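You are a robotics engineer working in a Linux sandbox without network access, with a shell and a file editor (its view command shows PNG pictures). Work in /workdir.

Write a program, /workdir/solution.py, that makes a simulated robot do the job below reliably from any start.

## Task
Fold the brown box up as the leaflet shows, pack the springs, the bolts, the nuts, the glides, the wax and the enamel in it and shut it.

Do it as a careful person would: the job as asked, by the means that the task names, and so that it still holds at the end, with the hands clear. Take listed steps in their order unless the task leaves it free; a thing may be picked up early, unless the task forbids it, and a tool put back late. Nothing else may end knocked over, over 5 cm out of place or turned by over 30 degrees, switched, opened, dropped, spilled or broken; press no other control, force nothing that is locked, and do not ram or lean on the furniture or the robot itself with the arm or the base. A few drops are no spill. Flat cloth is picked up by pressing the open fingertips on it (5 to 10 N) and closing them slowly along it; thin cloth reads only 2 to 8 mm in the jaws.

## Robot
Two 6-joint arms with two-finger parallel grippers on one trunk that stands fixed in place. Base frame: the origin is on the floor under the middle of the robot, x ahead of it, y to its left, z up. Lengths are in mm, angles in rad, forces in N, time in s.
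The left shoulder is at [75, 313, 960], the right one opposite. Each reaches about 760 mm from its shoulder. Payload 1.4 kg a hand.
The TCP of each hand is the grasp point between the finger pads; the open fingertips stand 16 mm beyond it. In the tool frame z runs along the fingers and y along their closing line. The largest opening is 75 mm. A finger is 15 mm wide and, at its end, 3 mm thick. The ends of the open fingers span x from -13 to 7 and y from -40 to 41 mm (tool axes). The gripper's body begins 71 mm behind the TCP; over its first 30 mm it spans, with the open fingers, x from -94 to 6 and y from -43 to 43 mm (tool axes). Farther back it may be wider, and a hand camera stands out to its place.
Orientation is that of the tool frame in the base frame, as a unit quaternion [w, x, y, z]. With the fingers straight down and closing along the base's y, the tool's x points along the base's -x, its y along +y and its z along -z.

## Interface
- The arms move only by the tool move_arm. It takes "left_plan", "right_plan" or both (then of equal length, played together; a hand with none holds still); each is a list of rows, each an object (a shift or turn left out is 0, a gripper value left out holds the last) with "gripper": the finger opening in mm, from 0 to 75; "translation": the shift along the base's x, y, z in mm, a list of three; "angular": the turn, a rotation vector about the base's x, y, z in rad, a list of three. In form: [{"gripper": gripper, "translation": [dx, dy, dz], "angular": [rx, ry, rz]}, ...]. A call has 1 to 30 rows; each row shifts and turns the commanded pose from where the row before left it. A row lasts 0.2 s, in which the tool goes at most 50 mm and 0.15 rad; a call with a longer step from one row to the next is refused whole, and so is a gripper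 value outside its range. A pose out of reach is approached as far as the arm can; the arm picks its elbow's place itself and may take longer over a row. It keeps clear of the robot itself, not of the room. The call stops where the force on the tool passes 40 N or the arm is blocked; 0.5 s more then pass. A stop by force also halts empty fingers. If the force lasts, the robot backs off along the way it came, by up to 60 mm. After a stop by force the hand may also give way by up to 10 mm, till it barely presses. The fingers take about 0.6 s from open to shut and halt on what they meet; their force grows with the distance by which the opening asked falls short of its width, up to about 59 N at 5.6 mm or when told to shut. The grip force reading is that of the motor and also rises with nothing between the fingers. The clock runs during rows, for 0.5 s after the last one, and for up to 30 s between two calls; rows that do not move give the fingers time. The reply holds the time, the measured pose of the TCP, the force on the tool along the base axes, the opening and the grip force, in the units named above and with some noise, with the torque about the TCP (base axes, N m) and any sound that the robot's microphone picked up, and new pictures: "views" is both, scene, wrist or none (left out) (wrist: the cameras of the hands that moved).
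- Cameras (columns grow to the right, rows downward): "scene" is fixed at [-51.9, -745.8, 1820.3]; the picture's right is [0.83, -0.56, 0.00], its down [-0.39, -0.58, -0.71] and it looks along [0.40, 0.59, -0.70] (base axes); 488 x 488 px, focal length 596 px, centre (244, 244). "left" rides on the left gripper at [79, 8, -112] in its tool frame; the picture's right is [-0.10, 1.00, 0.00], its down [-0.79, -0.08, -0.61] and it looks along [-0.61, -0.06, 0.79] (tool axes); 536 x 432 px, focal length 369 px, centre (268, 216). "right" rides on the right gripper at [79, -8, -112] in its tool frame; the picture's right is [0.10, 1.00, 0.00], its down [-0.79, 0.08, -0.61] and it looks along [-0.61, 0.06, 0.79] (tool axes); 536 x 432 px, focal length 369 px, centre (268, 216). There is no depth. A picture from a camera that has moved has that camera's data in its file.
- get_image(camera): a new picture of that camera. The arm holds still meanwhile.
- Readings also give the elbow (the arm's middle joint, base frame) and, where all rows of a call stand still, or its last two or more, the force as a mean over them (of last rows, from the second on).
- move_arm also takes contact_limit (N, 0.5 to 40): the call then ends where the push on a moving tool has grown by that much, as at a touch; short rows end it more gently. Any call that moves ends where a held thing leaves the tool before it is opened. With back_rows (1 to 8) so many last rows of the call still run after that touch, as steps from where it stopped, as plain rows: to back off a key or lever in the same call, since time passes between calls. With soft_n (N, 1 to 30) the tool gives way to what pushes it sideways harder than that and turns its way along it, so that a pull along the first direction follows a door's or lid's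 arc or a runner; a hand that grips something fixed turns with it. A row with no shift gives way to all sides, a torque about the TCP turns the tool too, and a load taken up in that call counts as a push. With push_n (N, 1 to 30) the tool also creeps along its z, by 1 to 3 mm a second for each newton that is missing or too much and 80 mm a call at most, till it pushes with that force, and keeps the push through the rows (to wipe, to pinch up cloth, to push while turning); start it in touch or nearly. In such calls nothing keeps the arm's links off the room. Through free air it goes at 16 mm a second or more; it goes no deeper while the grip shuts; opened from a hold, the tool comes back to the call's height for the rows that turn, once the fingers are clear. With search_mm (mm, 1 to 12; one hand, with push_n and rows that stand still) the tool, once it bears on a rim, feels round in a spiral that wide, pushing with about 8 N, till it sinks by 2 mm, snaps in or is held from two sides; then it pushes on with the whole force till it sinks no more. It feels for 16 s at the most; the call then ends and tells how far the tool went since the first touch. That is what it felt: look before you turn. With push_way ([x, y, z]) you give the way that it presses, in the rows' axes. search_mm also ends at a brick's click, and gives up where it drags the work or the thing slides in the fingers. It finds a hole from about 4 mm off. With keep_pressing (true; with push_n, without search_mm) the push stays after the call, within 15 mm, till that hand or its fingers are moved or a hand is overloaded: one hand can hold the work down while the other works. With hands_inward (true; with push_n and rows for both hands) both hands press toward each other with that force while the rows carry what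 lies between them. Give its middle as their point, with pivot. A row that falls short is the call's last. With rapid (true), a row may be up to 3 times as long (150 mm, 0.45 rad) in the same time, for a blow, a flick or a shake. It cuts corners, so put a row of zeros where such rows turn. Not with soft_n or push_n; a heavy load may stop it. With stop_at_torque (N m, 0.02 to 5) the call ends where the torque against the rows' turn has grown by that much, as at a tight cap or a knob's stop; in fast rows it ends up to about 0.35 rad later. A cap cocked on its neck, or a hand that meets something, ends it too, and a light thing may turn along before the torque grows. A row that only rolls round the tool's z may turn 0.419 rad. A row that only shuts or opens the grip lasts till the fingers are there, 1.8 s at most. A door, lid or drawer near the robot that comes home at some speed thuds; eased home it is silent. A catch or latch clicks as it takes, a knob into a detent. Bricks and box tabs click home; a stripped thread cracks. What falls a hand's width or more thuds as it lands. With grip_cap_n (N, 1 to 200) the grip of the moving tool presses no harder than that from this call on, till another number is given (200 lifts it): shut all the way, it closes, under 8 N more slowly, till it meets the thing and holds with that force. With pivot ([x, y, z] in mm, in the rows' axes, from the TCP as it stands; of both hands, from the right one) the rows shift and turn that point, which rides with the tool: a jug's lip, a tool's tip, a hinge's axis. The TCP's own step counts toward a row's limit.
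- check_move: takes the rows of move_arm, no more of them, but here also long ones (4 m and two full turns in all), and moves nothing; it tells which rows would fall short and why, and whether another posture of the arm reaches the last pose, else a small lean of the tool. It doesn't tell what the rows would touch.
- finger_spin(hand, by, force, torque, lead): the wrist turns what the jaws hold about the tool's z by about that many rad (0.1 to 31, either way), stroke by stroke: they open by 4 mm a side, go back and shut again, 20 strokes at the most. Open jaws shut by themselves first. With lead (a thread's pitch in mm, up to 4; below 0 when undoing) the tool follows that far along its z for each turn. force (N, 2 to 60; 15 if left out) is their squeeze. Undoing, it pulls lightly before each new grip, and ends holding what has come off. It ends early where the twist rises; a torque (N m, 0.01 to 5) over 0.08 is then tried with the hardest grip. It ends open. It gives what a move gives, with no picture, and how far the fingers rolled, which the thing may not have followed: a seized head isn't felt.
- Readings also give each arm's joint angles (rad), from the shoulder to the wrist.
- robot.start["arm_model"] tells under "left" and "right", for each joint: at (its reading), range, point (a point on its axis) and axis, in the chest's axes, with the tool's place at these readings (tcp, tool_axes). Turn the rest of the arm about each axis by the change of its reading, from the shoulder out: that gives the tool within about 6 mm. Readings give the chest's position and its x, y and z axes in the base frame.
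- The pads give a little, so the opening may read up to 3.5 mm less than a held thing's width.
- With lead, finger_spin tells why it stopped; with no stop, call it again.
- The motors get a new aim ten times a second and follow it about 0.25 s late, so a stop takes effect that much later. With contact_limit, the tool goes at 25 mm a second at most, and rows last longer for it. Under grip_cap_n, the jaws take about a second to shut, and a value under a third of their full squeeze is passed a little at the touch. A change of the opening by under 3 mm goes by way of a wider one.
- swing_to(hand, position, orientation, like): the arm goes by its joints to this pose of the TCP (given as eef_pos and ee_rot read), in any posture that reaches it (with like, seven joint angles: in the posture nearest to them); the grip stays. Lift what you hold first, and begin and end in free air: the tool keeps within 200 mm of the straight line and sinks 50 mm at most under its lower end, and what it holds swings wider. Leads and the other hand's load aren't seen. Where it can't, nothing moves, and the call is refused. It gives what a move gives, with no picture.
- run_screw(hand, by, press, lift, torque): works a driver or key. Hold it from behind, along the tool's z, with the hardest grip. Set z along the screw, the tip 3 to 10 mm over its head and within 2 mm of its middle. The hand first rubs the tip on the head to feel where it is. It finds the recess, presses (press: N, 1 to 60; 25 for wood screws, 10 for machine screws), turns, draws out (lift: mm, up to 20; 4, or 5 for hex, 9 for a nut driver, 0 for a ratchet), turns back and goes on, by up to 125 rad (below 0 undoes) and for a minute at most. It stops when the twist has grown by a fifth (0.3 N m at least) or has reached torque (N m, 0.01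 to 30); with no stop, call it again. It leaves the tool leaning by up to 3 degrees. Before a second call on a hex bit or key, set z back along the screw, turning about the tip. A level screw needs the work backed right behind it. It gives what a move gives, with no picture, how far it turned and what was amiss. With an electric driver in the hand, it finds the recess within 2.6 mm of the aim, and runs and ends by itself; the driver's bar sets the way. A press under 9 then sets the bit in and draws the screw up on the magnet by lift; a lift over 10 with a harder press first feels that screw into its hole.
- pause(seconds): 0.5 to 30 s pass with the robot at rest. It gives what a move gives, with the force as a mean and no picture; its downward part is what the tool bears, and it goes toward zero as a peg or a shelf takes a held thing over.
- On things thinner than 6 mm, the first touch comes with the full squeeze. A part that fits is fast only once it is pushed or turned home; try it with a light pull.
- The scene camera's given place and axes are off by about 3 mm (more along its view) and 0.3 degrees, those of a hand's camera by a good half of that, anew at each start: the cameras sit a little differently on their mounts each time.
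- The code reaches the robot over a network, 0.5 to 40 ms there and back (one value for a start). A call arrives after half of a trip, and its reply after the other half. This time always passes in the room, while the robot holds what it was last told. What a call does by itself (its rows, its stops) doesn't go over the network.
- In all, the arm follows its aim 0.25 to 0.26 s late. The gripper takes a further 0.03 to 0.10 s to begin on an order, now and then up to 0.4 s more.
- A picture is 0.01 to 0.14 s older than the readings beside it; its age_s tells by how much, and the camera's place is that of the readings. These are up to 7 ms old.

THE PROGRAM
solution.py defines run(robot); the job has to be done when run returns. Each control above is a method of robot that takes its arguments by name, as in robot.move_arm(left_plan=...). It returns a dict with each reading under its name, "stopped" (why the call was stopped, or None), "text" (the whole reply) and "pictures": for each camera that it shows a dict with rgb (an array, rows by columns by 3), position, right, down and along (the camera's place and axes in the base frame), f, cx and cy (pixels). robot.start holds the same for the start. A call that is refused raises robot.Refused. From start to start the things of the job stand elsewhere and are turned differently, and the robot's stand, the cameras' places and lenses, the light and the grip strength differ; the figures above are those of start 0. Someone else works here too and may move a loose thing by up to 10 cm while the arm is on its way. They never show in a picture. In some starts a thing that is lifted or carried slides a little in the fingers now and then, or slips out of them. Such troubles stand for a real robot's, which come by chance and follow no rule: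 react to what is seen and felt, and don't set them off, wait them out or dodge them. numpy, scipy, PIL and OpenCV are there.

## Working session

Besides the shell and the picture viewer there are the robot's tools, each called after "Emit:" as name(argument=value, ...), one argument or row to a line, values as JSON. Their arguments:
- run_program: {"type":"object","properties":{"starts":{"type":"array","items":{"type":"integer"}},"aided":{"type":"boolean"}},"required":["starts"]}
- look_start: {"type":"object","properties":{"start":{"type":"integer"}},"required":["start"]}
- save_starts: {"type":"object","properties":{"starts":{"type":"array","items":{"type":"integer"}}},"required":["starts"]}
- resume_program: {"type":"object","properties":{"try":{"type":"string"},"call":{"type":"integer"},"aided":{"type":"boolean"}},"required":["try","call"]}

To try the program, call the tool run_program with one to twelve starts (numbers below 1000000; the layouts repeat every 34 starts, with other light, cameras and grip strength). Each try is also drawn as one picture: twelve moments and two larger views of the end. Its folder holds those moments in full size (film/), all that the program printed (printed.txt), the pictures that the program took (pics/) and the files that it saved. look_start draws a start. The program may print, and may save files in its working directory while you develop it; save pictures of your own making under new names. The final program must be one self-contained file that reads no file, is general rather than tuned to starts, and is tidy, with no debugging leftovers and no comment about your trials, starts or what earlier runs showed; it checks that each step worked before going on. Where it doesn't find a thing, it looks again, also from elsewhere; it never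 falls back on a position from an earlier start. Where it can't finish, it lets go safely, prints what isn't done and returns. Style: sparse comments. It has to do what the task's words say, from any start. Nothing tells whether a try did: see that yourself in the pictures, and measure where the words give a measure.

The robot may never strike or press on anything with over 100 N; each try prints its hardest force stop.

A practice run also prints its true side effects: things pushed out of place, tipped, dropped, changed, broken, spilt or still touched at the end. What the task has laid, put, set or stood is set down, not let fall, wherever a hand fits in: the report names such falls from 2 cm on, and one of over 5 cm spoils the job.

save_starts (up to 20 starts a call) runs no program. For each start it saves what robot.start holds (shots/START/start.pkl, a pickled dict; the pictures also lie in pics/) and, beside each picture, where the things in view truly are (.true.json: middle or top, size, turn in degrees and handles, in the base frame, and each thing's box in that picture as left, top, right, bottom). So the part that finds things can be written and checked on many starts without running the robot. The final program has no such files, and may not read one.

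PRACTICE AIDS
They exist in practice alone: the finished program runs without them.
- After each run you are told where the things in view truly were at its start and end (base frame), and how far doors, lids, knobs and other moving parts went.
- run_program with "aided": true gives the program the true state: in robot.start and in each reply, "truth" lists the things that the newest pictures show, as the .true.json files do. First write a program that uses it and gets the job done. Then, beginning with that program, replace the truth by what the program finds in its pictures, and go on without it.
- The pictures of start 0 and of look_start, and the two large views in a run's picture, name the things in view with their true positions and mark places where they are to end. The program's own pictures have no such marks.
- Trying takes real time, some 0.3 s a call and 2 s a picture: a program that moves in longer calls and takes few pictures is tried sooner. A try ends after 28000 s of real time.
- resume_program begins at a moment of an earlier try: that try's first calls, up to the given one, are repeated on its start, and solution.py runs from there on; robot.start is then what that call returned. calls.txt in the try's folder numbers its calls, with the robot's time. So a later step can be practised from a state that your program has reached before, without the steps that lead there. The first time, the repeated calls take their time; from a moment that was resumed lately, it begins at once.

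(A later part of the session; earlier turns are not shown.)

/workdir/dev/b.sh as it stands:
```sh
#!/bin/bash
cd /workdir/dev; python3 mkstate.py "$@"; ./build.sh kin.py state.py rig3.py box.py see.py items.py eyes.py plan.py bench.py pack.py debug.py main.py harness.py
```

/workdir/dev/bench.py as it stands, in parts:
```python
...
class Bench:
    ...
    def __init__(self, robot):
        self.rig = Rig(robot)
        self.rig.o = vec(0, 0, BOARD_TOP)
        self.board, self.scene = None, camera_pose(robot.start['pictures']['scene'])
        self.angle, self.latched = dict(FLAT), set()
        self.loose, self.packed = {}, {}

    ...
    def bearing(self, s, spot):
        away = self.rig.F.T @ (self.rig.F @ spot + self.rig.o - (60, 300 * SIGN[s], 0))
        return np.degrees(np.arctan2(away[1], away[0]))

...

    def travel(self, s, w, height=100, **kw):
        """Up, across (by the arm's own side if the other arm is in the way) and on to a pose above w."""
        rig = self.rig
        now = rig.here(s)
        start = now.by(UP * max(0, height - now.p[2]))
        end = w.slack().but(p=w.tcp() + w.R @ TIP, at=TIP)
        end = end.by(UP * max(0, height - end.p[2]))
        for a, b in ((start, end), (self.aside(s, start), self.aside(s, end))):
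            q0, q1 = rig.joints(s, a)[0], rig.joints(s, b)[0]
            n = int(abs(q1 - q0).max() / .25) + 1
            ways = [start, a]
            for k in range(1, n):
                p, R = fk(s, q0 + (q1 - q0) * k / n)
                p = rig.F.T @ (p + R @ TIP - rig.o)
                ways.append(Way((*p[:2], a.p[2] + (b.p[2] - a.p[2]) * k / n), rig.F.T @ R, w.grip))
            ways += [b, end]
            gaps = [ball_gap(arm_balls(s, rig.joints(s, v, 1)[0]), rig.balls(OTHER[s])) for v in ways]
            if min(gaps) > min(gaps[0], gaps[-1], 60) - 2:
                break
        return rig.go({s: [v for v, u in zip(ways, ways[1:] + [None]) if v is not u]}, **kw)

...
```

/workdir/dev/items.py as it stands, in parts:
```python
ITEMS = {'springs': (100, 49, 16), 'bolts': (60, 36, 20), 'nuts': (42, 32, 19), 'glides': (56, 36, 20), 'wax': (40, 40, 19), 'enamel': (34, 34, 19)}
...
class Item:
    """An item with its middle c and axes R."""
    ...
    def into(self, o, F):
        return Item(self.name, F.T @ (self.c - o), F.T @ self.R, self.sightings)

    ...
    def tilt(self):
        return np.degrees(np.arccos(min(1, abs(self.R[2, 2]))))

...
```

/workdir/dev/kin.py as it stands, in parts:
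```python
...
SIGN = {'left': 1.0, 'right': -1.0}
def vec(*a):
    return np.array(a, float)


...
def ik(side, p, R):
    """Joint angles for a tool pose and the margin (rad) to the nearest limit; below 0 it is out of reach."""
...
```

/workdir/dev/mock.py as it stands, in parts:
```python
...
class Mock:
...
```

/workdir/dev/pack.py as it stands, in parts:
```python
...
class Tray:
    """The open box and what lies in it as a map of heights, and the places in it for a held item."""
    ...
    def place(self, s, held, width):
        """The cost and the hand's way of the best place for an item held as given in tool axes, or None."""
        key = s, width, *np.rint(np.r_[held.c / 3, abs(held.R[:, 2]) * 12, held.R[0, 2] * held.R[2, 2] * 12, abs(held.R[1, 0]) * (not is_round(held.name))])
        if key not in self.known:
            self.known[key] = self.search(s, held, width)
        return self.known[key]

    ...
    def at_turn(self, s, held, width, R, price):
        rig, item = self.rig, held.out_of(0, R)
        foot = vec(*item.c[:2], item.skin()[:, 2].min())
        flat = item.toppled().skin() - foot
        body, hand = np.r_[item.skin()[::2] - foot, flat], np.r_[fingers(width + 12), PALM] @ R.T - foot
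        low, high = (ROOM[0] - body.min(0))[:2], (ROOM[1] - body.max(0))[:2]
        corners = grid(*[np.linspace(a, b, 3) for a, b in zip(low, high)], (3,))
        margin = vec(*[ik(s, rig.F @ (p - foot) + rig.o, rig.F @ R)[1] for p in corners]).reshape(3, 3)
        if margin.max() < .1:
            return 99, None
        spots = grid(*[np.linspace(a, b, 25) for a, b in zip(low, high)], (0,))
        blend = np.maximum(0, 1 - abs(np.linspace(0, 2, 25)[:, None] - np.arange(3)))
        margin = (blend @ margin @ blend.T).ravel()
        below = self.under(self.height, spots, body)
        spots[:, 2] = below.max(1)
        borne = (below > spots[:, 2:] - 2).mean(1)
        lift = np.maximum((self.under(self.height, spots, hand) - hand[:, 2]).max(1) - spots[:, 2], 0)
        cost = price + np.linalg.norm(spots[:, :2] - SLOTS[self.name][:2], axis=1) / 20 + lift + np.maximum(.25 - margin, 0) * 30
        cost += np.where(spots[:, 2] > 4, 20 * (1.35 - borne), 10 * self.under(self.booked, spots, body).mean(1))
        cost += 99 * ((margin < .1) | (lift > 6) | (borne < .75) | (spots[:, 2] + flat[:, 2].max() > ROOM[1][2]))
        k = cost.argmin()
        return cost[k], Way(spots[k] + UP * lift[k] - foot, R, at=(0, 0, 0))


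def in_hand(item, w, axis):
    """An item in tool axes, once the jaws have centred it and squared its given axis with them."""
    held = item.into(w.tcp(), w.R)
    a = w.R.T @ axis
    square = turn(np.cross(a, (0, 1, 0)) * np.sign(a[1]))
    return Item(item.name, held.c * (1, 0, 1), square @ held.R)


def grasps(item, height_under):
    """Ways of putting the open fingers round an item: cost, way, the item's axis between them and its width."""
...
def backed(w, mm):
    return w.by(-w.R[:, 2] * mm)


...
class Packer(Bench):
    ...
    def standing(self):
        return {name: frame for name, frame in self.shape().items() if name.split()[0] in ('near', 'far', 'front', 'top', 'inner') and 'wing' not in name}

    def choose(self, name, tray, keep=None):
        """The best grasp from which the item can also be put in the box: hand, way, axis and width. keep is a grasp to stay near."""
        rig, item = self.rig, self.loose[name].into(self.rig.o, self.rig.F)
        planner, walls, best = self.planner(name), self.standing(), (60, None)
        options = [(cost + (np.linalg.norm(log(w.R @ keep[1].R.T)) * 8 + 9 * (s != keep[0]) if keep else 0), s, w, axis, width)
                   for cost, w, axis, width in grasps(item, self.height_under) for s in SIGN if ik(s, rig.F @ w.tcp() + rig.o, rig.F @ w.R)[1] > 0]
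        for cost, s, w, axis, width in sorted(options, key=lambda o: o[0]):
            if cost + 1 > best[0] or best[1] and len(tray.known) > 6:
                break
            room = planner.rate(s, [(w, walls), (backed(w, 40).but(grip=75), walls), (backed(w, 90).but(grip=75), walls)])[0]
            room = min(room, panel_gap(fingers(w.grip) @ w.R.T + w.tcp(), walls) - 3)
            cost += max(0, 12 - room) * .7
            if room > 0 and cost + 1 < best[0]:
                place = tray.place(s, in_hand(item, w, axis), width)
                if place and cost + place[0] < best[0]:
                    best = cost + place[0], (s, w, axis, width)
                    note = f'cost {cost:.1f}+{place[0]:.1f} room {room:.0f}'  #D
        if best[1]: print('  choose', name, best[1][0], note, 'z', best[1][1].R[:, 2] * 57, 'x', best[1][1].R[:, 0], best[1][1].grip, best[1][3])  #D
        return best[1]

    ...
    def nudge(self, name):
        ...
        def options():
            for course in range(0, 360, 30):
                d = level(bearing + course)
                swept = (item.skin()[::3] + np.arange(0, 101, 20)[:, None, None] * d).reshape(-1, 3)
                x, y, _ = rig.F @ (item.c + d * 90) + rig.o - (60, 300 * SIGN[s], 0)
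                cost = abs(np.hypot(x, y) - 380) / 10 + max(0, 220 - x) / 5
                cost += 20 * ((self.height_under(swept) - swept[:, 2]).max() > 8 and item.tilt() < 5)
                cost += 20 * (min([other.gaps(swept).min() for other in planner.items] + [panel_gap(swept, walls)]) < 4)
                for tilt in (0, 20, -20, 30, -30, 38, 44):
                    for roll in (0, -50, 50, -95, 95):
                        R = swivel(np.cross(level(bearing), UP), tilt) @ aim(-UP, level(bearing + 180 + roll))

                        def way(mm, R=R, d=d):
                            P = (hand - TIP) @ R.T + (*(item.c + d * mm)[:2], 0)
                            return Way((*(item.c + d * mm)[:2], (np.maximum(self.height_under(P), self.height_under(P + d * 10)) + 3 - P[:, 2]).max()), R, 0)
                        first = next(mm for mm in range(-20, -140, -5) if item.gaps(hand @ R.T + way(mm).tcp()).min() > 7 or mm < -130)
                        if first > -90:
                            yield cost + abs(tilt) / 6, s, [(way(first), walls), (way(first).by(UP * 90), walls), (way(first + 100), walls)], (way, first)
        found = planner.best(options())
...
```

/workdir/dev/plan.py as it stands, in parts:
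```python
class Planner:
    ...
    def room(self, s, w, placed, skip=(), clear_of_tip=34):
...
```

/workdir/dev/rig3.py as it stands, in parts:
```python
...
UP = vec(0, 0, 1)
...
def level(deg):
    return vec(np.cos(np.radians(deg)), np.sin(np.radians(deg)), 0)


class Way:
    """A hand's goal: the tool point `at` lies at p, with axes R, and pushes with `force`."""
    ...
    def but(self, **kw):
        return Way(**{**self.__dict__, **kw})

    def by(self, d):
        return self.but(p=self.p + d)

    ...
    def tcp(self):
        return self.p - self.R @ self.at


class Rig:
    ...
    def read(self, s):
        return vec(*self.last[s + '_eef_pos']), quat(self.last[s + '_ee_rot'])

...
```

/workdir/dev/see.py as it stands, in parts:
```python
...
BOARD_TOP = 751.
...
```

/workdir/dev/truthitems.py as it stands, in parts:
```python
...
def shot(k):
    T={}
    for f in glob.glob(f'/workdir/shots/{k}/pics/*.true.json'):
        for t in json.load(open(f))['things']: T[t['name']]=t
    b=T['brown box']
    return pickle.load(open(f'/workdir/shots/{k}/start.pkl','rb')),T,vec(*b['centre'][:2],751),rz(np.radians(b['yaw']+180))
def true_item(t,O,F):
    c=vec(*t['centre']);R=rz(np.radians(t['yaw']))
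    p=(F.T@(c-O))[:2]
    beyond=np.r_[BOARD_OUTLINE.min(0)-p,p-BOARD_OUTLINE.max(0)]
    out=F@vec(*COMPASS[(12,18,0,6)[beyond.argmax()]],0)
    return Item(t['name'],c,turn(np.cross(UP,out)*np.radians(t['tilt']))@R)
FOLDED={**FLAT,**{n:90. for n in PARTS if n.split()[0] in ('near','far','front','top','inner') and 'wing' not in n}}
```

```bash
cd /workdir/dev; cat items.py eyes.py d5.py mock.py truthitems.py
```

```text
ITEMS = {'springs': (100, 49, 16), 'bolts': (60, 36, 20), 'nuts': (42, 32, 19), 'glides': (56, 36, 20), 'wax': (40, 40, 19), 'enamel': (34, 34, 19)}
# bearing, least strength and spread of each colour in the plane of log(R/G) and log(G/B)
HUES = {'bolts': (228, .18, .5), 'nuts': (84, .5, .17), 'glides': (138, .17, .55), 'wax': (6, .28, .35), 'enamel': (306, .15, .55)}
COMPASS = np.array([level(a)[:2] for a in range(0, 360, 15)])


def is_round(name):
    return ITEMS[name][0] == ITEMS[name][1]


def item_skin(name):
    half = vec(*ITEMS[name]) / 2
    if is_round(name):
        return np.array([(*xy * k, z) for xy in COMPASS for k, z in ((1, 1), (1, -1), (.5, -1))]) * half
    return grid(np.linspace(-1, 1, 9), np.linspace(-1, 1, 5), (-1, 1)) * half


ITEM_SKIN = {name: item_skin(name) for name in ITEMS}


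class Item:
    """An item with its middle c and axes R."""

    def __init__(self, name, c, R, sightings=()):
        self.name, self.c, self.R, self.half, self.sightings = name, c, R, vec(*ITEMS[name]) / 2, list(sightings)

    def skin(self):
        return ITEM_SKIN[self.name] @ self.R.T + self.c

    def into(self, o, F):
        return Item(self.name, F.T @ (self.c - o), F.T @ self.R, self.sightings)

    def out_of(self, o, F):
        return Item(self.name, F @ self.c + o, F @ self.R, self.sightings)

    def tilt(self):
        return np.degrees(np.arccos(min(1, abs(self.R[2, 2]))))

    def toppled(self):
        """The item once it has tipped from its lowest edge onto a face."""
        skin, k = self.skin(), 2 if self.tilt() < 60 else abs(self.R[2]).argmax()
        up = self.R[:, k] * np.sign(self.R[2, k])
        Q = turn(np.cross(up, UP) * np.arccos(min(up[2], 1)) / max(np.hypot(*up[:2]), 1e-6) * (k == 2 or not is_round(self.name)))
        foot = skin[skin[:, 2].argmin()]
        return Item(self.name, Q @ (self.c - foot) + foot, Q @ self.R)

    def gaps(self, points):
        P = abs((points - self.c) @ self.R)
        if is_round(self.name):
            P[:, 0], P[:, 1] = np.hypot(P[:, 0], P[:, 1]), 0
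        P -= self.half
        return np.linalg.norm(np.maximum(P, 0), axis=1) + np.minimum(P.max(1), 0)


def ground(P, board):
    """The height of the table, the board or the flat card under points of the base frame, with some room at the edges."""
    o, F = board
    xy = ((P - o) @ F)[:, :2]
    outside = np.maximum(BOARD_OUTLINE.min(0) - xy, xy - BOARD_OUTLINE.max(0)).max(1)
    return BOARD_TOP - np.clip(outside * 3 - 6, 0, 11) + 3 * (abs(xy - (0, -140)) < (152, 250)).all(1)


def coloured_blobs(view, name):
    """Picture outlines of the item's colour; those that may belong together are joined."""
    bearing, least, spread = HUES[name]
    along, across = [view.tint @ level(bearing + k)[:2].astype(np.float32) for k in (0, 90)]
    mask = cv2.morphologyEx(((along > least) & (abs(across) < along * spread)).astype(np.uint8), cv2.MORPH_CLOSE, np.ones((3, 3)))
    contours = cv2.findContours(cv2.morphologyEx(mask, cv2.MORPH_OPEN, np.ones((3, 3))), cv2.RETR_EXTERNAL, cv2.CHAIN_APPROX_NONE)[0]
    blobs = [(view.on_level(c[:, 0], BOARD_TOP + 8), c[:, 0]) for c in contours]
    blobs = [(P.mean(0), uv) for P, uv in blobs if 10 < np.ptp(P, axis=0).max() < ITEMS[name][0] * 1.5 + 25]
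    return [np.concatenate([uv for p, uv in blobs if np.linalg.norm(p - place) < ITEMS[name][0] * .7]) for place, _ in blobs]


def banded_blobs(view):
    """Picture outlines of two dark ends with a light label between them, as the springs show."""
    P = grid(np.arange(-800, 800, 3.), np.arange(60, 900, 3.), (BOARD_TOP + 10,))[:, [1, 0, 2]].reshape(280, -1, 3)
    uv = view.project(P)[0]
    light, _, yellow, _ = cv2.blur(view.sample(uv), (3, 3)).transpose(2, 0, 1)
    uv = uv.astype(np.float32)
    unseen = cv2.remap(view.arms, uv[..., 0], uv[..., 1], cv2.INTER_NEAREST, borderValue=1).astype(np.float32)
    lit, dark = np.pad(light - 9 * unseen - np.maximum(yellow - .3, 0), 24), np.pad(light + 9 * unseen, 24, constant_values=9)
    scores = []
    for yaw in range(0, 180, 10):
        def at(plane, xs, ys):
            return [plane[24 + i:, 24 + j:][:len(P), :P.shape[1]] for i, j, _ in np.rint(grid(xs, ys, (0,)) @ rz(np.radians(yaw)).T / 3).astype(int)]
        ends = np.max(at(dark, (-38, 38), (-13, 13)), 0)
        around = np.mean(np.minimum(at(dark, (-38, 38), (-40, 40)) + at(dark, (-64, 64), (0,)), ends + .6), 0)
        scores.append(np.minimum(np.min(at(lit, (-15, 15), (-13, 13)), 0) - ends, (around - ends) * 2) + np.mean(at(lit, (-19, 19), (-17, 17)), 0) / 9 - np.mean(at(dark, (-31, 31, -44, 44), (-18, 18)), 0).clip(0, 6) / 9)
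    k, i, j = np.unravel_index(np.argmax(scores), np.shape(scores))
    if scores[k][i, j] < .5:
        return []
    R, mask = rz(np.radians(10 * k)), np.zeros_like(view.arms)
    for end in (-1, 1):
        core, room = [view.project(grid(vec(*xs) * end, ys, zs) @ R.T + P[i, j])[0] for xs, ys, zs in (((34, 38, 42), (-12, -4, 4, 12), (0,)), ((24, 58), (-32, 32), (-14, 2)))]
        shade = np.median(view.sample(core[None])[0, :, 0])
        mask |= cv2.fillConvexPoly(np.zeros_like(mask), cv2.convexHull(room.astype(np.int32)), 1) & (view.planes[..., 0] < shade + .19)
    uv = cv2.findNonZero(cv2.morphologyEx(mask & ~view.arms, cv2.MORPH_OPEN, np.ones((3, 3))))
    return [] if uv is None else [cv2.convexHull(uv)[:, 0]]


def outlines(view, name, board, z):
    """Where a picture shows something like the item: (place, picture outline, how far its area is off)."""
    length, width, height = ITEMS[name]
    found = []
    for uv in coloured_blobs(view, name) if name in HUES else banded_blobs(view):
        moments = cv2.moments(cv2.convexHull(view.on_level(uv, z)[:, :2].astype(np.float32)))
        place = vec(moments['m10'], moments['m01'], z * moments['m00']) / max(moments['m00'], 1)
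        slant = np.linalg.norm((view.c - place)[:2]) / (view.c - place)[2]
        share = moments['m00'] / (length * width * (.79 if is_round(name) else 1) + slant * height * (length + width) / 2)
        x, y, _ = (place - board[0]) @ board[1]
        if .5 < share < 1.5 and -340 < x < 340 and -760 < y < 560 and view.arms[uv[:, 1], uv[:, 0]].mean() < .4:
            found.append((place, uv, abs(share - 1)))
    return found


def at_rest(name, p, R0, floor):
    """An item at p (x, y, turn) in the board's frame, on a level floor or, with None, leaning on the board's rim; and how far that is from possible."""
    R = rz(p[2] / 40) @ R0
    skin = ITEM_SKIN[name] @ R.T
    beyond = np.r_[BOARD_OUTLINE.min(0) - p[:2], p[:2] - BOARD_OUTLINE.max(0)]
    out, d = COMPASS[(12, 18, 0, 6)[beyond.argmax()]], beyond.max()
    extent, c = (skin[:, :2] @ out).max(), vec(*p[:2], (floor or 0) - skin[:, 2].min())
    if floor is not None:
        return c, R, max(0, extent - d - 2 if floor < 0 else d - 1)
    Q, rim = turn(vec(-out[1], out[0], 0) * np.arcsin(11 / max(d + extent, 14))), vec(*p[:2] - out * d, 0)
    return Q @ (c - rim) + rim, Q @ R, max(0, -d - 5, d - extent)


def fit_item(name, sightings, board, height):
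    """The resting pose whose silhouettes match (view, outline) pairs best, and the mismatch. The last pair counts most for the place."""
    o, F = board
    bounds = []
    for view, uv in sightings:
        reach = uv @ COMPASS.T
        rim = uv[reach.argmax(0)]
        clear = view.inside(rim) & (view.sample((rim + 2 * COMPASS)[None])[0, :, 3] < (.5 if name in HUES else 2))
        clear &= cv2.dilate(view.arms, np.ones((7, 7)))[rim[:, 1], rim[:, 0]] == 0
        scale = np.linalg.norm(view.c - view.on_level(rim, BOARD_TOP).mean(0)) / view.f
        weight = clear / (.7 + .6 / scale)
        pan = COMPASS * weight[:, None] * (.5 if view is sightings[-1][0] else 2) / scale
        bounds.append((view, reach.max(0) + (.3 if name in HUES else .8), weight, np.linalg.inv(np.linalg.cholesky(np.eye(len(pan)) + pan @ pan.T))))
    (x, y), (a, b), yaw = cv2.minAreaRect(((view.on_level(uv, BOARD_TOP + height + 8) - o) @ F)[:, :2].astype(np.float32))
    floors, doubt = ((max(height, 3),), (200, 6, 5, 5)) if abs(x) < 115 and -350 < y < 105 else ((0, None, -11), (200, 1, 1.5, 1.5))

    def pose(p, R0, floor):
        c, R, wrong = at_rest(name, p[:3] + (x, y, 0), R0, floor)
        return Item(name, c + UP * p[3], turn((*p[4:] / 40, 0)) @ R, sightings).out_of(o, F), wrong

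    def misses(p, R0, floor):
        item, wrong = pose(p, R0, floor)
        skin, k = item.skin(), abs(item.R[2]).argmax()
        upper = (skin - item.c) @ item.R[:, k] * item.R[2, k] > -1
        out = [p[2:] / doubt, [wrong / 1.5]]
        for view, seen, weight, whiten in bounds:
            reach = view.project(skin)[0] @ COMPASS.T - seen
            # a shaded flank may be missing from the outline
            least = np.clip(0, reach[upper].max(0), reach.max(0))
            miss = whiten @ ((least + 1.5 * np.tanh((reach.max(0) - least) / 3)) * weight)
            out.append(np.sign(miss) * np.sqrt(2 * np.log1p(miss ** 2 / 2)))
        return np.concatenate(out)
    headings = [rz(np.radians(yaw + 90 * (a < b) + k)) for k in (0, 60, 120)]
    starts = [(0, R0) for R0 in headings[:1 if is_round(name) else 3]] + [(2 if is_round(name) else 6, R0 @ rx(np.pi / 2)) for R0 in headings[:3 if is_round(name) else 1]]
    fits = [(least_squares(misses, np.zeros(6), args=(R0, floor), max_nfev=12, x_scale=3, ftol=1e-2), price, R0, floor)
            for price, R0 in starts for floor in floors if at_rest(name, vec(x, y, 0), R0, floor)[2] < 20 and not (price and floor is None)]
    fit, _, R0, floor = min(fits, key=lambda f: f[0].cost + f[1])
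    return pose(fit.x, R0, floor)[0], fit.cost / max(sum((b[2] > 0).sum() for b in bounds) - 6, .1)


def find_item(name, views, board, known=None):
    """The item that most of the views agree on, or None. What was seen of it before helps, unless it has been moved."""
    height = known.skin()[:, 2].min() - BOARD_TOP if known else 0
    height *= 0 < height < 30
    seen = [(place, view, uv, off) for view in views for place, uv, off in outlines(view, name, board, BOARD_TOP + height + 8)]
    groups = [{id(view): (off, view, uv) for p, view, uv, off in sorted(seen, key=lambda a: -a[3]) if np.linalg.norm(p - place) < 25} for place, *_ in seen]
    tried = []
    for group in sorted(groups, key=lambda g: -sum(1 - off for off, _, _ in g.values())):
        sightings = [(view, uv) for _, view, uv in sorted(group.values(), key=lambda a: a[0])[3::-1]]
        if len(tried) < 4 and not any(uv is other for other in tried for _, uv in sightings):
            view, uv = sightings[-1]
            there = known and np.linalg.norm((view.on_level(uv, known.c[2]).mean(0) - known.c)) < 15
            for earlier in (known.sightings[-3:], []) if there else ([],):
                item, misfit = fit_item(name, earlier + sightings, board, height)
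                print('   fit', name, len(earlier), len(group), item.c, f'tilt {item.tilt():.0f} misfit {misfit:.2f}')  #D
                if misfit < .7:
                    return item
            tried.append(uv)


# joint offsets, shift and turn of the arm's foot, shift and turn of the camera's mount (mm, degrees)
ARM_DOUBT = vec(.5, .7, .7, 3, 3, 3, 10, 10, 10, .2, 1, .8, 1.8, 1.8, 1.8, .2, .2, .2)
FLAT = dict.fromkeys(PARTS, 0.)


def camera_pose(picture):
    return vec(*picture['position']), np.array([picture[k] for k in ('right', 'down', 'along')]).T


class Shot:
    """A hand camera's newest picture, with the readings beside it."""

    def __init__(self, rig, s, loaded=False):
        self.side, self.picture, self.q, self.grip = s, rig.last['pictures'][s], rig.q(s), rig.last[s + '_grip_width']
        self.load, self.other = rig.strain(s) if loaded else 0, rig.balls(OTHER[s])
        (p, R), (c, C) = fk(s, self.q), camera_pose(self.picture)
        self.mount = R.T @ (c - p), R.T @ C

    def mounted(self, x):
        return self.mount[0] + x[12:15], turn(np.radians(x[15:])) @ self.mount[1]

    def camera(self, x):
        (p, R), (c, C) = true_pose(self.side, self.q, x, self.load), self.mounted(x)
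        return p + R @ c, R @ C

    def view(self, x, doubt=(.4, .12), screens=()):
        p, R = true_pose(self.side, self.q, x, self.load)
        finger = np.r_[FINGER + (1, -1, 1), FINGER + (1, 2, 1)] + (0, self.grip / 2, 0)
        solids = [part * (1, m, 1) for m in (1, -1) for part in (finger[finger[:, 2] > -20], finger[finger[:, 2] < 0])]
        solids.append(grid((-94, 7), (-52, 52), (-60, -90)))
        return View(self.picture, *self.camera(x), doubt, [self.other], [P @ R.T + p for P in solids] + list(screens))

    def tips(self, x):
        c, C = self.mounted(x)
        d = (grid((6,), (-1, 1), (16,)) * (1, self.grip / 2 + 1.9, 1) - c) @ C
        return vec(self.picture['cx'], self.picture['cy']) - .5 + self.picture['f'] * d[:, :2] / d[:, 2:]

    def match(self, x, o, F, sweep):
        """Finds from the flat blank where the camera truly was."""
        view = self.view(x)
        cover, self.points = fit_camera(view, o, F, FLAT, sweep)
        axes = np.kron(np.eye(2), F.T)
        self.found, self.scale = (view.c, view.R), np.linalg.solve(np.linalg.cholesky(2 * cover + np.diag(np.repeat((.3, .004), 3))), axes)

    def miss(self, x):
        c, R = self.camera(x)
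        return self.scale @ np.r_[c - self.found[0], np.degrees(log(R @ self.found[1].T))]


def calibrate(shots, o, F):
    """An arm's calibration from its pictures of the flat blank and of its own fingertips, and how many of them agree."""
    x = np.zeros(18)
    tips = np.array([[fingertip(shot.picture['rgb'], uv) - uv for uv in shot.tips(x)] for shot in shots])
    tips = np.ma.median(np.ma.masked_invalid(tips), 0).filled(np.nan) + shots[0].tips(x)

    def misses(x, used):
        return np.concatenate([shot.miss(x) for shot in used] + [x / ARM_DOUBT, np.nan_to_num(shots[0].tips(x) - tips).ravel() / .7])
    for sweep, loss, used in ((9, 'soft_l1', shots[:6]), (1.5, 'soft_l1', shots), (0, 'cauchy', shots)):
        for shot in used:
            shot.match(x, o, F, sweep)
        used = [shot for shot in used if shot.points > 25]
        x = least_squares(misses, x, args=(used,), loss=loss, f_scale=1.5, x_scale=ARM_DOUBT, max_nfev=20, ftol=1e-3).x
        print('  cal', sweep, [f'{shot.points:.0f}/{np.linalg.norm(shot.miss(x)):.1f}' for shot in used], x, (shots[0].tips(x) - tips).ravel())  #D
    return x, sum(np.linalg.norm(shot.miss(x)) < 6 for shot in used)


def find_blank(view):
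    """The flat blank's origin and axes as a picture shows them, with the view's camera fitted to these; None if in doubt."""
    given = copy(view)
    _, o, F = find_board(view)
    fit_camera(view, o, F, FLAT, 1.5)
    back, middle, front = given.on_level(view.project(grid((0,), (-300, 0, 200), (0,)) @ F.T + o)[0], BOARD_TOP)
    o, F = middle, rz(np.arctan2(*(front - back)[:2] * (-1, 1)))
    view.c, view.R = given.c, given.R
    points = fit_camera(view, o, F, FLAT, 1)[1]
    print('  blank', o, np.degrees(log(F)[2]), points, view.c - given.c)  #D
    return (o, F) if points > 60 else None
exec(open('mock.py').read());exec(open('truthitems.py').read())
import io,contextlib
def one(k):
    global find_item
    S,T,O,F=shot(k);r=Mock(S);job=Packer(r);job.board=job.rig.o,job.rig.F=O,F;job.angle=dict(FOLDED)
    W={n:true_item(T[n],O,F) if n in T else Item(n,vec(O[0],O[1]-450,761),np.eye(3)) for n in ITEMS};job.loose=dict(W);job.rig.cal={s:np.zeros(18) for s in SIGN}
    rep=r.reply;H={}
    def reply():
        o=rep();o['pictures']=S['pictures'];job.rig.last=o
        for s in SIGN:
            w=job.rig.here(s);p,R=F@w.tcp()+O,F@w.R
            if s in H:
                n,h=H[s];W[n]=h.out_of(p,R)
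                if r.grip[s]>0: W[n]=W[n].toppled();del H[s]
            if r.grip[s]==0 and s not in H:
                for n,it in W.items():
                    h=it.into(p,R)
                    if np.linalg.norm(h.c-PAD)<16 and abs(h.c[1])<8: H[s]=n,h
            if s in H: o[s+'_grip_width']=np.ptp(H[s][1].skin()[:,1]) if abs(H[s][1].R[1]).max()>.999 or is_round(H[s][0]) else 2*H[s][1].half[abs(H[s][1].R[1]).argmax()]
        return o
    r.reply=reply
    find_item=lambda name,*a:W[name]
    Packer.look=lambda *a:None
    Shot.view=lambda *a,**k:None
    nudge=Packer.nudge
    def nd(name): nudge(job,name);W[name]=job.loose[name]
    job.nudge=nd
    t=time.time()
    with contextlib.redirect_stdout(io.StringIO()) as f:
        for s in SIGN: job.park(s)
        for n in ITEMS:
            try: job.pack(n)
            except Trouble as e: print('!!',e)
    worst={}
    for n,s,p,R,g in r.trail:
        q=ik(s,p,R)[0];p,R=true_pose(s,q,np.zeros(18));hand=(hand_cloud(max(g,30))@R.T+p-O);b=arm_balls(s,q,g)
        for key,v in dict(leaf=(200+.3*hand[:,2]-hand[:,0])[abs(hand[:,1])<260].min(initial=99),box=panel_gap(hand@F,job.standing()),stand=(np.hypot(np.maximum(b[:,0]-162,0),np.maximum(b[:,2]-893,0))-b[:,3])[b[:,2]>815].min()).items():
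            worst[key]=min(worst.get(key,(99,)),(round(v),n))
    L=f.getvalue().splitlines();open(f'/tmp/d5_{k}.txt','w').write(f.getvalue())
    return f'{k} calls {r.n} t {r.t:.0f} cpu {time.time()-t:.0f} {worst}\n'+''.join(l[:170]+'\n' for l in L if any(a in l for a in ('!!','nudge','REACH','MOCK')))[:900]
from multiprocessing import Pool
print(''.join(Pool(2).map(one,list(map(int,sys.argv[1:])),1)))
import sys,time,pickle
exec(open('/workdir/solution.py').read())
np.set_printoptions(precision=1,suppress=True,linewidth=200)
class Mock:
    class Refused(Exception): pass
    def __init__(self,start):
        self.start={k:v for k,v in start.items()};self.n=0;self.t=0;self.truth={}
        self.pose={s:(vec(*start[s+'_eef_pos']),quat(start[s+'_ee_rot'])) for s in SIGN};self.grip={s:start[s+'_grip_width'] for s in SIGN}
        self.trail=[]
    def reply(self):
        self.n+=1;o={'stopped':None,'time':self.t,'pictures':{},'text':''}
        for s in SIGN:
            p,R=self.pose[s];q,m=ik(s,p,R)
            if m<0: print('   MOCK out of reach',s,p,round(m,2))
            o.update({s+'_eef_pos':p.tolist(),s+'_ee_rot':np.roll(Rot.from_matrix(R).as_quat(),1).tolist(),s+'_joint angles':np.insert(q,2,0).tolist(),s+'_grip_width':self.grip[s],s+'_contact_force':[0,0,0],s+'_finger_force':0})
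        return o
    def move_arm(self,left_plan=None,right_plan=None,**kw):
        for s,plan in (('left',left_plan),('right',right_plan)):
            for r in plan or []:
                p,R=self.pose[s];d=vec(*r.get('translation',(0,0,0)));a=vec(*r.get('angular',(0,0,0)))
                assert np.linalg.norm(d)<=50 and np.linalg.norm(a)<=.15 and len(plan)<=30 and 0<=r.get('gripper',0)<=75,(r,len(plan))
                self.pose[s]=p+d,turn(a)@R;self.grip[s]=r.get('gripper',self.grip[s])
                q,m=ik(s,*self.pose[s])
                if m<0: print('   MOCK row out of reach',s,self.pose[s][0],round(m,2))
                self.trail.append((self.n,s,*self.pose[s],self.grip[s]))
        if left_plan and right_plan: assert len(left_plan)==len(right_plan)
        self.t+=.2*len(left_plan or right_plan)+.5
        return self.reply()
    def pause(self,seconds): self.t+=seconds;return self.reply()
    def swing_to(self,hand,position,orientation,like=None): self.pose[hand]=vec(*position),quat(orientation);return self.reply()
    def mark(self,*a,**k): pass
import json,glob
def shot(k):
    T={}
    for f in glob.glob(f'/workdir/shots/{k}/pics/*.true.json'):
        for t in json.load(open(f))['things']: T[t['name']]=t
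    b=T['brown box']
    return pickle.load(open(f'/workdir/shots/{k}/start.pkl','rb')),T,vec(*b['centre'][:2],751),rz(np.radians(b['yaw']+180))
def true_item(t,O,F):
    c=vec(*t['centre']);R=rz(np.radians(t['yaw']))
    p=(F.T@(c-O))[:2]
    beyond=np.r_[BOARD_OUTLINE.min(0)-p,p-BOARD_OUTLINE.max(0)]
    out=F@vec(*COMPASS[(12,18,0,6)[beyond.argmax()]],0)
    return Item(t['name'],c,turn(np.cross(UP,out)*np.radians(t['tilt']))@R)
FOLDED={**FLAT,**{n:90. for n in PARTS if n.split()[0] in ('near','far','front','top','inner') and 'wing' not in n}}
```

```bash
cd /workdir/dev; export OMP_NUM_THREADS=1 OPENBLAS_NUM_THREADS=1; ./b.sh; cat > t26.py <<'E'
exec(open('mock.py').read());exec(open('truthitems.py').read())
k=int(sys.argv[1]);name=sys.argv[2]
S,T,O,F=shot(k);r=Mock(S);job=Packer(r);job.board=job.rig.o,job.rig.F=O,F;job.angle=dict(FOLDED)
W={n:true_item(T[n],O,F) if n in T else Item(n,vec(O[0],O[1]-450,761),np.eye(3)) for n in ITEMS};job.loose=dict(W)
rig=job.rig
item=job.loose[name].into(O,F);print(O,job.loose[name].c,item.c,item.tilt(),T[name]['yaw'])
planner=job.planner(name);walls=job.standing()
tray=Tray(rig,item,{})
for cost,w,axis,width in grasps(item,job.height_under):
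    for s in SIGN:
        m=ik(s,F@w.tcp()+O,F@w.R)[1]
        if m>0:
            rooms=[planner.room(s,v,walls)[0] for v in (w,backed(w,40).but(grip=75),backed(w,90).but(grip=75))]
            pl=tray.place(s,in_hand(item,w,axis),width) if min(rooms)>-8 else None
            print(s,f'{cost:.1f} m {m:.2f}',np.array(rooms),w.R[:,2]*57,w.R[:,0],w.grip,pl and round(pl[0],1))
E
python3 t26.py 7 nuts | head -60
```

```text
[360.  38. 751.] [183. 248. 759.] [-177.  210.    8.] 24.000000000000004 -155.0
right 5.6 m 0.27 [-60.7 -63.  -52.9] [ 11.9  21.6 -51.4] [ 0.5 -0.8 -0.2] 68.0 None
right 7.6 m 0.27 [-57.3 -63.  -54.7] [ 11.9  21.6 -51.4] [ 0.5 -0.8 -0.2] 58.0 None
right 7.6 m 0.54 [-60.7 -63.  -57.4] [  5.5  30.8 -47.6] [ 0.6 -0.7 -0.4] 68.0 None
right 9.5 m 0.54 [-57.3 -63.  -59.3] [  5.5  30.8 -47.6] [ 0.6 -0.7 -0.4] 58.0 None
right 8.8 m 0.71 [-60.7 -63.  -54.6] [  1.   36.3 -43.9] [ 0.6 -0.6 -0.5] 68.0 None
right 10.7 m 0.70 [-57.3 -63.  -54. ] [  1.   36.3 -43.9] [ 0.6 -0.6 -0.5] 58.0 None
right 9.7 m 0.83 [-60.7 -63.  -45. ] [ -2.9  40.5 -40. ] [ 0.6 -0.6 -0.6] 68.0 None
right 11.6 m 0.83 [-57.3 -63.  -44.3] [ -2.9  40.5 -40. ] [ 0.6 -0.6 -0.6] 58.0 None
right 5.0 m 0.08 [-60.7 -63.  -48.9] [  3.3  17.2 -54.3] [ 0.5 -0.8 -0.2] 68.0 None
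right 8.5 m 0.08 [-57.3 -63.  -48.9] [  3.3  17.2 -54.3] [ 0.5 -0.8 -0.2] 58.0 None
right 6.0 m 0.36 [-60.7 -63.  -41.8] [ -2.5  26.8 -50.3] [ 0.5 -0.8 -0.4] 68.0 None
right 9.5 m 0.36 [-57.3 -63.  -41.8] [ -2.5  26.8 -50.3] [ 0.5 -0.8 -0.4] 58.0 None
right 6.6 m 0.52 [-59.7 -57.6 -32.8] [ -6.3  32.6 -46.4] [ 0.5 -0.7 -0.5] 68.0 None
right 10.1 m 0.52 [-56.4 -57.6 -32.8] [ -6.3  32.6 -46.4] [ 0.5 -0.7 -0.5] 58.0 None
right 7.2 m 0.65 [-54.9 -50.4 -27.6] [ -9.5  37.1 -42.2] [ 0.5 -0.6 -0.6] 68.0 None
right 10.7 m 0.65 [-51.5 -50.4 -27.7] [ -9.5  37.1 -42.2] [ 0.5 -0.6 -0.6] 58.0 None
left 10.4 m 0.01 [-48. -61. -63.] [ 24.5 -29.5 -42.2] [ 0.2 -0.7  0.6] 68.0 None
left 13.1 m 0.01 [-48. -61. -63.] [ 24.5 -29.5 -42.2] [ 0.2 -0.7  0.6] 58.0 None
left 3.0 m 0.17 [-48.  -58.7 -60.9] [ 18.7   9.6 -53. ] [-0.5  0.9 -0. ] 68.0 None
left 5.0 m 0.17 [-48. -58. -61.] [ 18.7   9.6 -53. ] [-0.5  0.9 -0. ] 58.0 None
left 4.9 m 0.40 [-39.  -47.5 -58.1] [ 11.9  21.6 -51.4] [-0.5  0.8  0.2] 68.0 None
left 6.8 m 0.40 [-39.  -46.8 -57.5] [ 11.9  21.6 -51.4] [-0.5  0.8  0.2] 58.0 None
left 6.2 m 0.60 [-33.7 -37.6 -42.1] [  5.5  30.8 -47.6] [-0.6  0.7  0.4] 68.0 None
left 8.1 m 0.60 [-33.1 -36.9 -41.4] [  5.5  30.8 -47.6] [-0.6  0.7  0.4] 58.0 None
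left 3.8 m 0.21 [-39.  -43.  -50.7] [  9.9   5.  -55.9] [-0.5  0.9 -0. ] 68.0 None
left 7.3 m 0.21 [-39.  -43.  -50.7] [  9.9   5.  -55.9] [-0.5  0.9 -0. ] 58.0 None
left 5.0 m 0.42 [-30.6 -33.3 -36.4] [  3.3  17.2 -54.3] [-0.5  0.8  0.2] 68.0 None
left 8.5 m 0.42 [-30.6 -33.3 -36.4] [  3.3  17.2 -54.3] [-0.5  0.8  0.2] 58.0 None
left 6.0 m 0.61 [-21.1 -24.6 -22.5] [ -2.5  26.8 -50.3] [-0.5  0.8  0.4] 68.0 None
left 9.5 m 0.61 [-21.1 -24.6 -22.5] [ -2.5  26.8 -50.3] [-0.5  0.8  0.4] 58.0 None
left 7.4 m 0.74 [-15.2 -19.2 -13.7] [ -6.3  32.6 -46.4] [-0.5  0.7  0.5] 68.0 None
left 10.9 m 0.74 [-15.2 -19.2 -13.7] [ -6.3  32.6 -46.4] [-0.5  0.7  0.5] 58.0 None
right 2.7 m 0.02 [-48.  -63.  -21.4] [ 26.4   1.7 -50.5] [0.8 0.4 0.4] 58.0 None
right 6.2 m 0.02 [-48.  -63.  -21.4] [ 26.4   1.7 -50.5] [0.8 0.4 0.4] 48.0 None
right 3.3 m 0.02 [-48. -63. -63.] [ 32.5   5.  -46.6] [0.7 0.4 0.6] 58.0 None
right 6.8 m 0.02 [-48. -63. -63.] [ 32.5   5.  -46.6] [0.7 0.4 0.6] 48.0 None
left 5.4 m 0.07 [-48. -61. -63.] [ 37.3   7.9 -42.4] [0.7 0.4 0.6] 58.0 None
right 5.4 m 0.01 [-48. -61. -63.] [ 37.3   7.9 -42.4] [0.7 0.4 0.6] 58.0 None
left 8.2 m 0.08 [-48. -48. -63.] [ 37.3   7.9 -42.4] [0.7 0.4 0.6] 48.0 None
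right 8.2 m 0.01 [-48. -61. -63.] [ 37.3   7.9 -42.4] [0.7 0.4 0.6] 48.0 None
right 3.9 m 0.01 [-48. -63. -63.] [ 24.7   5.7 -51. ] [0.8 0.4 0.4] 58.0 None
right 7.4 m 0.01 [-48. -63. -63.] [ 24.7   5.7 -51. ] [0.8 0.4 0.4] 48.0 None
left 4.6 m 0.02 [-48. -61. -63.] [ 30.9   8.7 -47.1] [0.7 0.4 0.6] 58.0 None
right 4.6 m 0.02 [-48. -63. -63.] [ 30.9   8.7 -47.1] [0.7 0.4 0.6] 58.0 None
left 8.1 m 0.02 [-48. -61. -63.] [ 30.9   8.7 -47.1] [0.7 0.4 0.6] 48.0 None
right 8.1 m 0.02 [-48. -63. -63.] [ 30.9   8.7 -47.1] [0.7 0.4 0.6] 48.0 None
left 5.1 m 0.11 [-48. -48. -63.] [ 35.9  11.2 -42.9] [0.7 0.3 0.7] 58.0 None
right 5.1 m 0.00 [-48. -61. -63.] [ 35.9  11.2 -42.9] [0.7 0.3 0.7] 58.0 None
left 8.6 m 0.11 [-48. -48. -63.] [ 35.9  11.2 -42.9] [0.7 0.3 0.7] 48.0 None
right 8.6 m 0.00 [-48. -61. -63.] [ 35.9  11.2 -42.9] [0.7 0.3 0.7] 48.0 None
left 0.5 m 0.19 [-30.  -23.1 -26.3] [  3.8  -9.  -56.2] [-0.9 -0.4 -0. ] 58.0 None
left 4.0 m 0.19 [-30.  -23.1 -26.3] [  3.8  -9.  -56.2] [-0.9 -0.4 -0. ] 48.0 None
left 1.7 m 0.00 [-33.3 -43.7 -53.2] [ 16.4  -3.3 -54.5] [-0.9 -0.4 -0.2] 58.0 None
left 5.2 m 0.00 [-33.3 -43.7 -53.2] [ 16.4  -3.3 -54.5] [-0.9 -0.4 -0.2] 48.0 None
left 1.7 m 0.40 [-19.7  -4.9  -5.3] [ -9.  -14.2 -54.5] [-0.9 -0.3  0.2] 58.0 None
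left 5.2 m 0.40 [-19.7  -4.9  -5.3] [ -9.  -14.2 -54.5] [-0.9 -0.3  0.2] 48.0 None
left 3.0 m 0.59 [-11.6  10.   12.6] [-19.5 -17.9 -50.5] [-0.9 -0.3  0.4] 58.0 None
left 6.4 m 0.59 [-11.7  10.   12.7] [-19.5 -17.9 -50.5] [-0.9 -0.3  0.4] 48.0 None
left 5.8 m 0.71 [-3.7 18.7 23.6] [-26.1 -20.  -46.6] [-0.8 -0.2  0.6] 58.0 6.8
```

```bash
cd /workdir/dev; export OMP_NUM_THREADS=1 OPENBLAS_NUM_THREADS=1; python3 t26.py 7 nuts | tail -n +61 | head -30; cat > t27.py <<'E'
exec(open('mock.py').read());exec(open('truthitems.py').read())
for k in range(20):
    S,T,O,F=shot(k)
    print(k,O[:2],{n:(np.array(T[n]['centre'][:2]).round().astype(int).tolist()) for n in ITEMS if n in T and (T[n]['centre'][0]<250 or T[n]['centre'][0]>600)})
E
python3 t27.py
```

```text
left 8.6 m 0.71 [-4.4 18.8 23.7] [-26.1 -20.  -46.6] [-0.8 -0.2  0.6] 48.0 6.7
right 4.4 m 0.03 [-52.6 -63.  -61. ] [ 37.3   7.9 -42.4] [-0.7 -0.4 -0.6] 58.0 None
right 7.9 m 0.03 [-49.2 -63.  -61. ] [ 37.3   7.9 -42.4] [-0.7 -0.4 -0.6] 48.0 None
left 1.7 m 0.23 [-30.  -20.3 -23.2] [  1.9  -4.6 -56.8] [-0.9 -0.4 -0. ] 58.0 None
left 5.2 m 0.23 [-30.  -20.3 -23.2] [  1.9  -4.6 -56.8] [-0.9 -0.4 -0. ] 48.0 None
left 2.9 m 0.05 [-30.4 -40.3 -49.9] [ 14.6   1.  -55.1] [-0.9 -0.4 -0.2] 58.0 None
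left 6.4 m 0.05 [-30.4 -40.3 -49.9] [ 14.6   1.  -55.1] [-0.9 -0.4 -0.2] 48.0 None
left 2.9 m 0.43 [-18.   -2.2  -2.1] [-10.8  -9.8 -55.1] [-0.9 -0.4  0.2] 58.0 None
left 6.4 m 0.43 [-18.   -2.2  -2.1] [-10.8  -9.8 -55.1] [-0.9 -0.4  0.2] 48.0 None
left 3.9 m 0.61 [-10.2  12.4  15.6] [-21.2 -13.9 -51. ] [-0.8 -0.3  0.4] 58.0 None
left 7.4 m 0.61 [-10.2  12.4  15.6] [-21.2 -13.9 -51. ] [-0.8 -0.3  0.4] 48.0 None
right 5.4 m 0.05 [-45.  -61.  -59.7] [ 30.9   8.7 -47.1] [-0.7 -0.4 -0.6] 58.0 None
right 9.3 m 0.05 [-41.7 -61.  -59.3] [ 30.9   8.7 -47.1] [-0.7 -0.4 -0.6] 48.0 None
left 4.7 m 0.73 [-1.5 21.  26.6] [-27.7 -16.3 -47.1] [-0.8 -0.3  0.6] 58.0 6.7
left 8.2 m 0.73 [-1.4 21.  26.6] [-27.7 -16.3 -47.1] [-0.8 -0.3  0.6] 48.0 6.7
right 7.0 m 0.15 [-50.9 -63.  -61. ] [ 35.9  11.2 -42.9] [-0.7 -0.3 -0.7] 58.0 None
right 10.5 m 0.15 [-47.5 -63.  -61. ] [ 35.9  11.2 -42.9] [-0.7 -0.3 -0.7] 48.0 None
left 15.4 m 0.66 [-0.6 27.4 27.6] [-32.9 -18.1 -42.9] [-0.7 -0.2  0.7] 48.0 9.1
0 [489. 143.] {'springs': [640, 504], 'glides': [635, -345], 'enamel': [682, -265]}
1 [410.  52.] {'enamel': [229, -350]}
2 [460. 152.] {'bolts': [605, 515]}
3 [501.  48.] {'springs': [638, 366]}
4 [410.  52.] {}
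5 [448. 120.] {'glides': [621, -261]}
6 [448. 172.] {'glides': [620, -197]}
7 [360.  38.] {'nuts': [183, 248], 'wax': [242, -497]}
8 [410.  14.] {}
9 [510.  47.] {'springs': [648, 335], 'glides': [619, -457]}
10 [410.  52.] {'bolts': [245, 420]}
11 [360. 102.] {}
12 [503.  51.] {'bolts': [613, 410]}
13 [460. 102.] {}
14 [449. 136.] {'springs': [632, 454]}
15 [460. 102.] {'glides': [628, -268]}
16 [410.  52.] {'enamel': [232, -373]}
17 [360. 152.] {'glides': [202, -244]}
18 [497. 150.] {'springs': [640, 472], 'glides': [669, -364]}
19 [461.  96.] {'springs': [602, 426], 'bolts': [628, 306], 'enamel': [608, -374]}
```

View /workdir/shots/7/pics/000_scene.png

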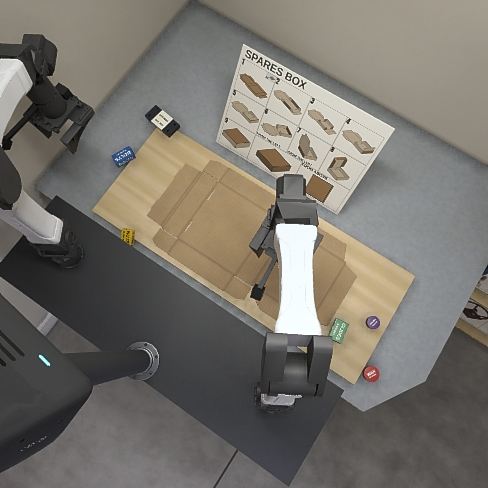

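```bash
cd /workdir/dev; export OMP_NUM_THREADS=1 OPENBLAS_NUM_THREADS=1; python3 - <<'E'
import re
s=open('pack.py').read()
s=s.replace("(backed(w, 90).but(grip=75), walls)])[0]","(backed(w, 90).but(grip=75), walls)], clear_of_tip=64)[0]")
s=s.replace("[(way(first), walls), (way(first).by(UP * 90), walls), (way(first + 100), walls)], (way, first)","[(way(mm).by(UP * h), walls) for mm in (first, first + 100) for h in (0, 100)], (way, first)")
open('pack.py','w').write(s)
s=open('bench.py').read()
s=s.replace('''    def travel(self, s, w, height=100, **kw):''','''    def passing(self, s, w):
        """A pose on the way, drawn toward the middle of the arm's reach till it is clear of the stand and the leaflet."""
        radius = np.hypot(*(self.rig.F @ w.p + self.rig.o)[:2] - (60, 300 * SIGN[s]))
        planner, inward = self.planner(), level(self.bearing(s, w.p)) * np.sign(340 - radius)
        return max((w.by(inward * mm) for mm in (0, 20, 40, 60)), key=lambda v: min(12, planner.room(s, v, {})[0]))

    def travel(self, s, w, height=100, **kw):''')
s=s.replace("ways.append(Way((*p[:2], a.p[2] + (b.p[2] - a.p[2]) * k / n), rig.F.T @ R, w.grip))","ways.append(self.passing(s, Way((*p[:2], a.p[2] + (b.p[2] - a.p[2]) * k / n), rig.F.T @ R, w.grip)))")
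s=s.replace("        self.board, self.scene = None, camera_pose","        self.board, self.scene = (vec(2000, 0, BOARD_TOP), np.eye(3)), camera_pose")
open('bench.py','w').write(s)
E
./b.sh; time python3 d5.py 0 7 14 18
```

```text
0 calls 253 t 424 cpu 58 {'leaf': (72, 17), 'box': (0, 250), 'stand': (59, 0)}
  nudge enamel (np.float64(-4.188694819656515), 15, np.float64(19.188694819656515)) [ 213.4 -404.8   -5.8] [ 113.6 -410.7    5.2] [ 35.    2.1 -44.9] [0.  1.  0.1]
  nudge enamel (np.float64(6.746627012306945), 15, np.float64(8.253372987693055)) [ 114.2 -410.7    4.2] [  14.4 -416.6    4.2] [ 19.5   1.2 -53.6] [0. 1. 0.]
  nudge enamel (np.float64(13.493193424500276), 15, np.float64(1.5068065754997235)) [  32.7 -427.9    3. ] [ -56.8 -383.2    6. ] [  0.   0. -57.] [0. 1. 0.]
7 calls 176 t 301 cpu 22 {'leaf': (14, 16), 'box': (6, 29), 'stand': (15, 63)}
  REACH left [  2.3  44.4 100. ] [ 54.2  58.9  60.4  89.7 120.7 -41.4] -0.03
   MOCK row out of reach left [359.5  69.9 870.4] -0.04
14 calls 190 t 312 cpu 49 {'leaf': (-3, 11), 'box': (4, 41), 'stand': (63, 0)}
  nudge springs (np.float64(-4.972363860098717), 15, np.float64(19.972363860098717)) [236.  371.1  -5.8] [165.3 300.3   5.2] [ 33.9   9.1 -44.9] [-0.2  1.   0.1]
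18 calls 190 t 317 cpu 46 {'leaf': (82, 16), 'box': (4, 41), 'stand': (72, 10)}
  nudge springs (np.float64(-9.869786146733368), 15, np.float64(24.869786146733368)) [174.2 389.1  -5.8] [147.5 292.7   5.2] [ 34.    8.8 -44.9] [ 0.3 -0.9  0.1]

real	1m46.187s
user	2m41.028s
sys	0m0.335s
```

```bash
cd /workdir/dev; export OMP_NUM_THREADS=1 OPENBLAS_NUM_THREADS=1; python3 - <<'E'
s=open('pack.py').read()
s=s.replace("margin = vec(*[ik(s, rig.F @ (p - foot) + rig.o, rig.F @ R)[1] for p in corners]).reshape(3, 3)","margin = vec(*[min(ik(s, rig.F @ (p - foot + UP * h) + rig.o, rig.F @ R)[1] + h / 2e3 for h in (0, 110)) for p in corners]).reshape(3, 3)")
open('pack.py','w').write(s)
s=open('d5.py').read()
s=s.replace("(round(v),n))","(round(v),n,tuple((p-O).round().tolist()),tuple((R[:,2]*57).round().tolist())))")
open('d5.py','w').write(s)
E
./b.sh; time python3 d5.py 7 14; head -20 /tmp/d5_14.txt
```

```text
7 calls 176 t 301 cpu 19 {'leaf': (14, 16, (164.0, 346.0, 17.0), (0.0, 0.0, -57.0)), 'box': (6, 29, (48.0, 24.0, 15.0), (1.0, 1.0, -57.0)), 'stand': (15, 63, (-143.0, 232.0, 137.0), (-18.0, 9.0, -53.0))}
14 calls 190 t 312 cpu 44 {'leaf': (-3, 11, (213.0, 354.0, 9.0), (34.0, 10.0, -45.0)), 'box': (4, 41, (42.0, 13.0, 14.0), (3.0, 13.0, -55.0)), 'stand': (63, 0, (-216.0, 349.0, 208.0), (-1.0, -0.0, -57.0))}
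  nudge springs (np.float64(-4.972363860098717), 15, np.float64(19.972363860098717)) [236.  371.1  -5.8] [165.3 300.3   5.2] [ 33.9   9.1 -44.9] [-0.2  1.   0.1]

3 spot springs [632. 454. 756.] None
  nudge springs (np.float64(-4.972363860098717), 15, np.float64(19.972363860098717)) [236.  371.1  -5.8] [165.3 300.3   5.2] [ 33.9   9.1 -44.9] [-0.2  1.   0.1]
7 lower 24 free -1.4 l at [222.7 369.   15.4] err [1.3 0.1 2.3] [-0.2 -0.6 -0.2] push [-0.4  0.2 -0.2]
8 lower 18 free -1.4 l at [224.5 367.6   5.6] err [-0.6 -1.8 -2.8] [-0.5  0.4 -0.2] push [-0.7 -0.2  1.4]
9 lower 12 free -1.4 l at [228.2 367.4   0.8] err [-0.5 -2.6 -2.8] [-0.5  0.4 -0.2] push [-0.2  0.1  0.8]
10 lower 6 free -1.4 l at [231.6 368.3  -3.9] err [-0.7 -2.2 -2.8] [-0.4  0.4  0. ] push [-0.   0.1  0.6]
11 lower 0 free -1.4 l at [235.  369.2  -8.7] err [-1.  -1.9 -2.8] [-0.4  0.4  0.2] push [0.1 0.1 0.5]
12 drag l at [218.7 354.1  -3.1] err [0.4 0.7 2.7] [ 0.3 -0.5  0.7] push [ 1.8  0.9 -2.6]
13 drag l at [201.  336.4  -3.2] err [0.3 0.7 2.7] [ 0.3 -0.5  0.7] push [ 2.   1.  -2.9]
14 drag l at [183.2 318.7   5.8] err [0.2 0.7 2.6] [ 0.2 -0.5  0.7] push [ 2.1  1.1 -3. ]
15 drag l at [165.5 301.    7.8] err [0.2 0.7 2.6] [ 0.2 -0.5  0.7] push [ 2.2  1.2 -3.2]
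17 spot springs [548.5 351.9 832.4] None
  choose springs left cost 1.2+1.0 room 15 z [ 11.8   7.1 -55.3] x [-0.8 -0.5 -0.2] 75 49.0
19 spot springs [548.5 351.9 832.4] None
  choose springs left cost 1.2+1.0 room 15 z [ 11.8   7.1 -55.3] x [-0.8 -0.5 -0.2] 75 49.0
21 spot springs [548.5 351.9 832.4] None
  choose springs left cost 1.2+1.0 room 15 z [ 11.8   7.1 -55.3] x [-0.8 -0.5 -0.2] 75 49.0
26 lower 18 free -0.8 l at [ 99.8 216.4  95.7] err [ 0.3  0.4 -3.7] [0.4 0.1 0.4] push [-0.8 -0.3  3.7]
27 lower 12 free -0.8 l at [ 99.8 216.4  89.7] err [ 0.3  0.4 -3.7] [0.4 0.1 0.4] push [-0.8 -0.3  3.7]
28 lower 6 free -0.8 l at [ 99.7 216.4  83.7] err [ 0.2  0.4 -3.7] [0.4 0.1 0.4] push [-0.8 -0.3  3.7]
real	0m45.311s
user	1m1.038s
sys	0m0.180s
```

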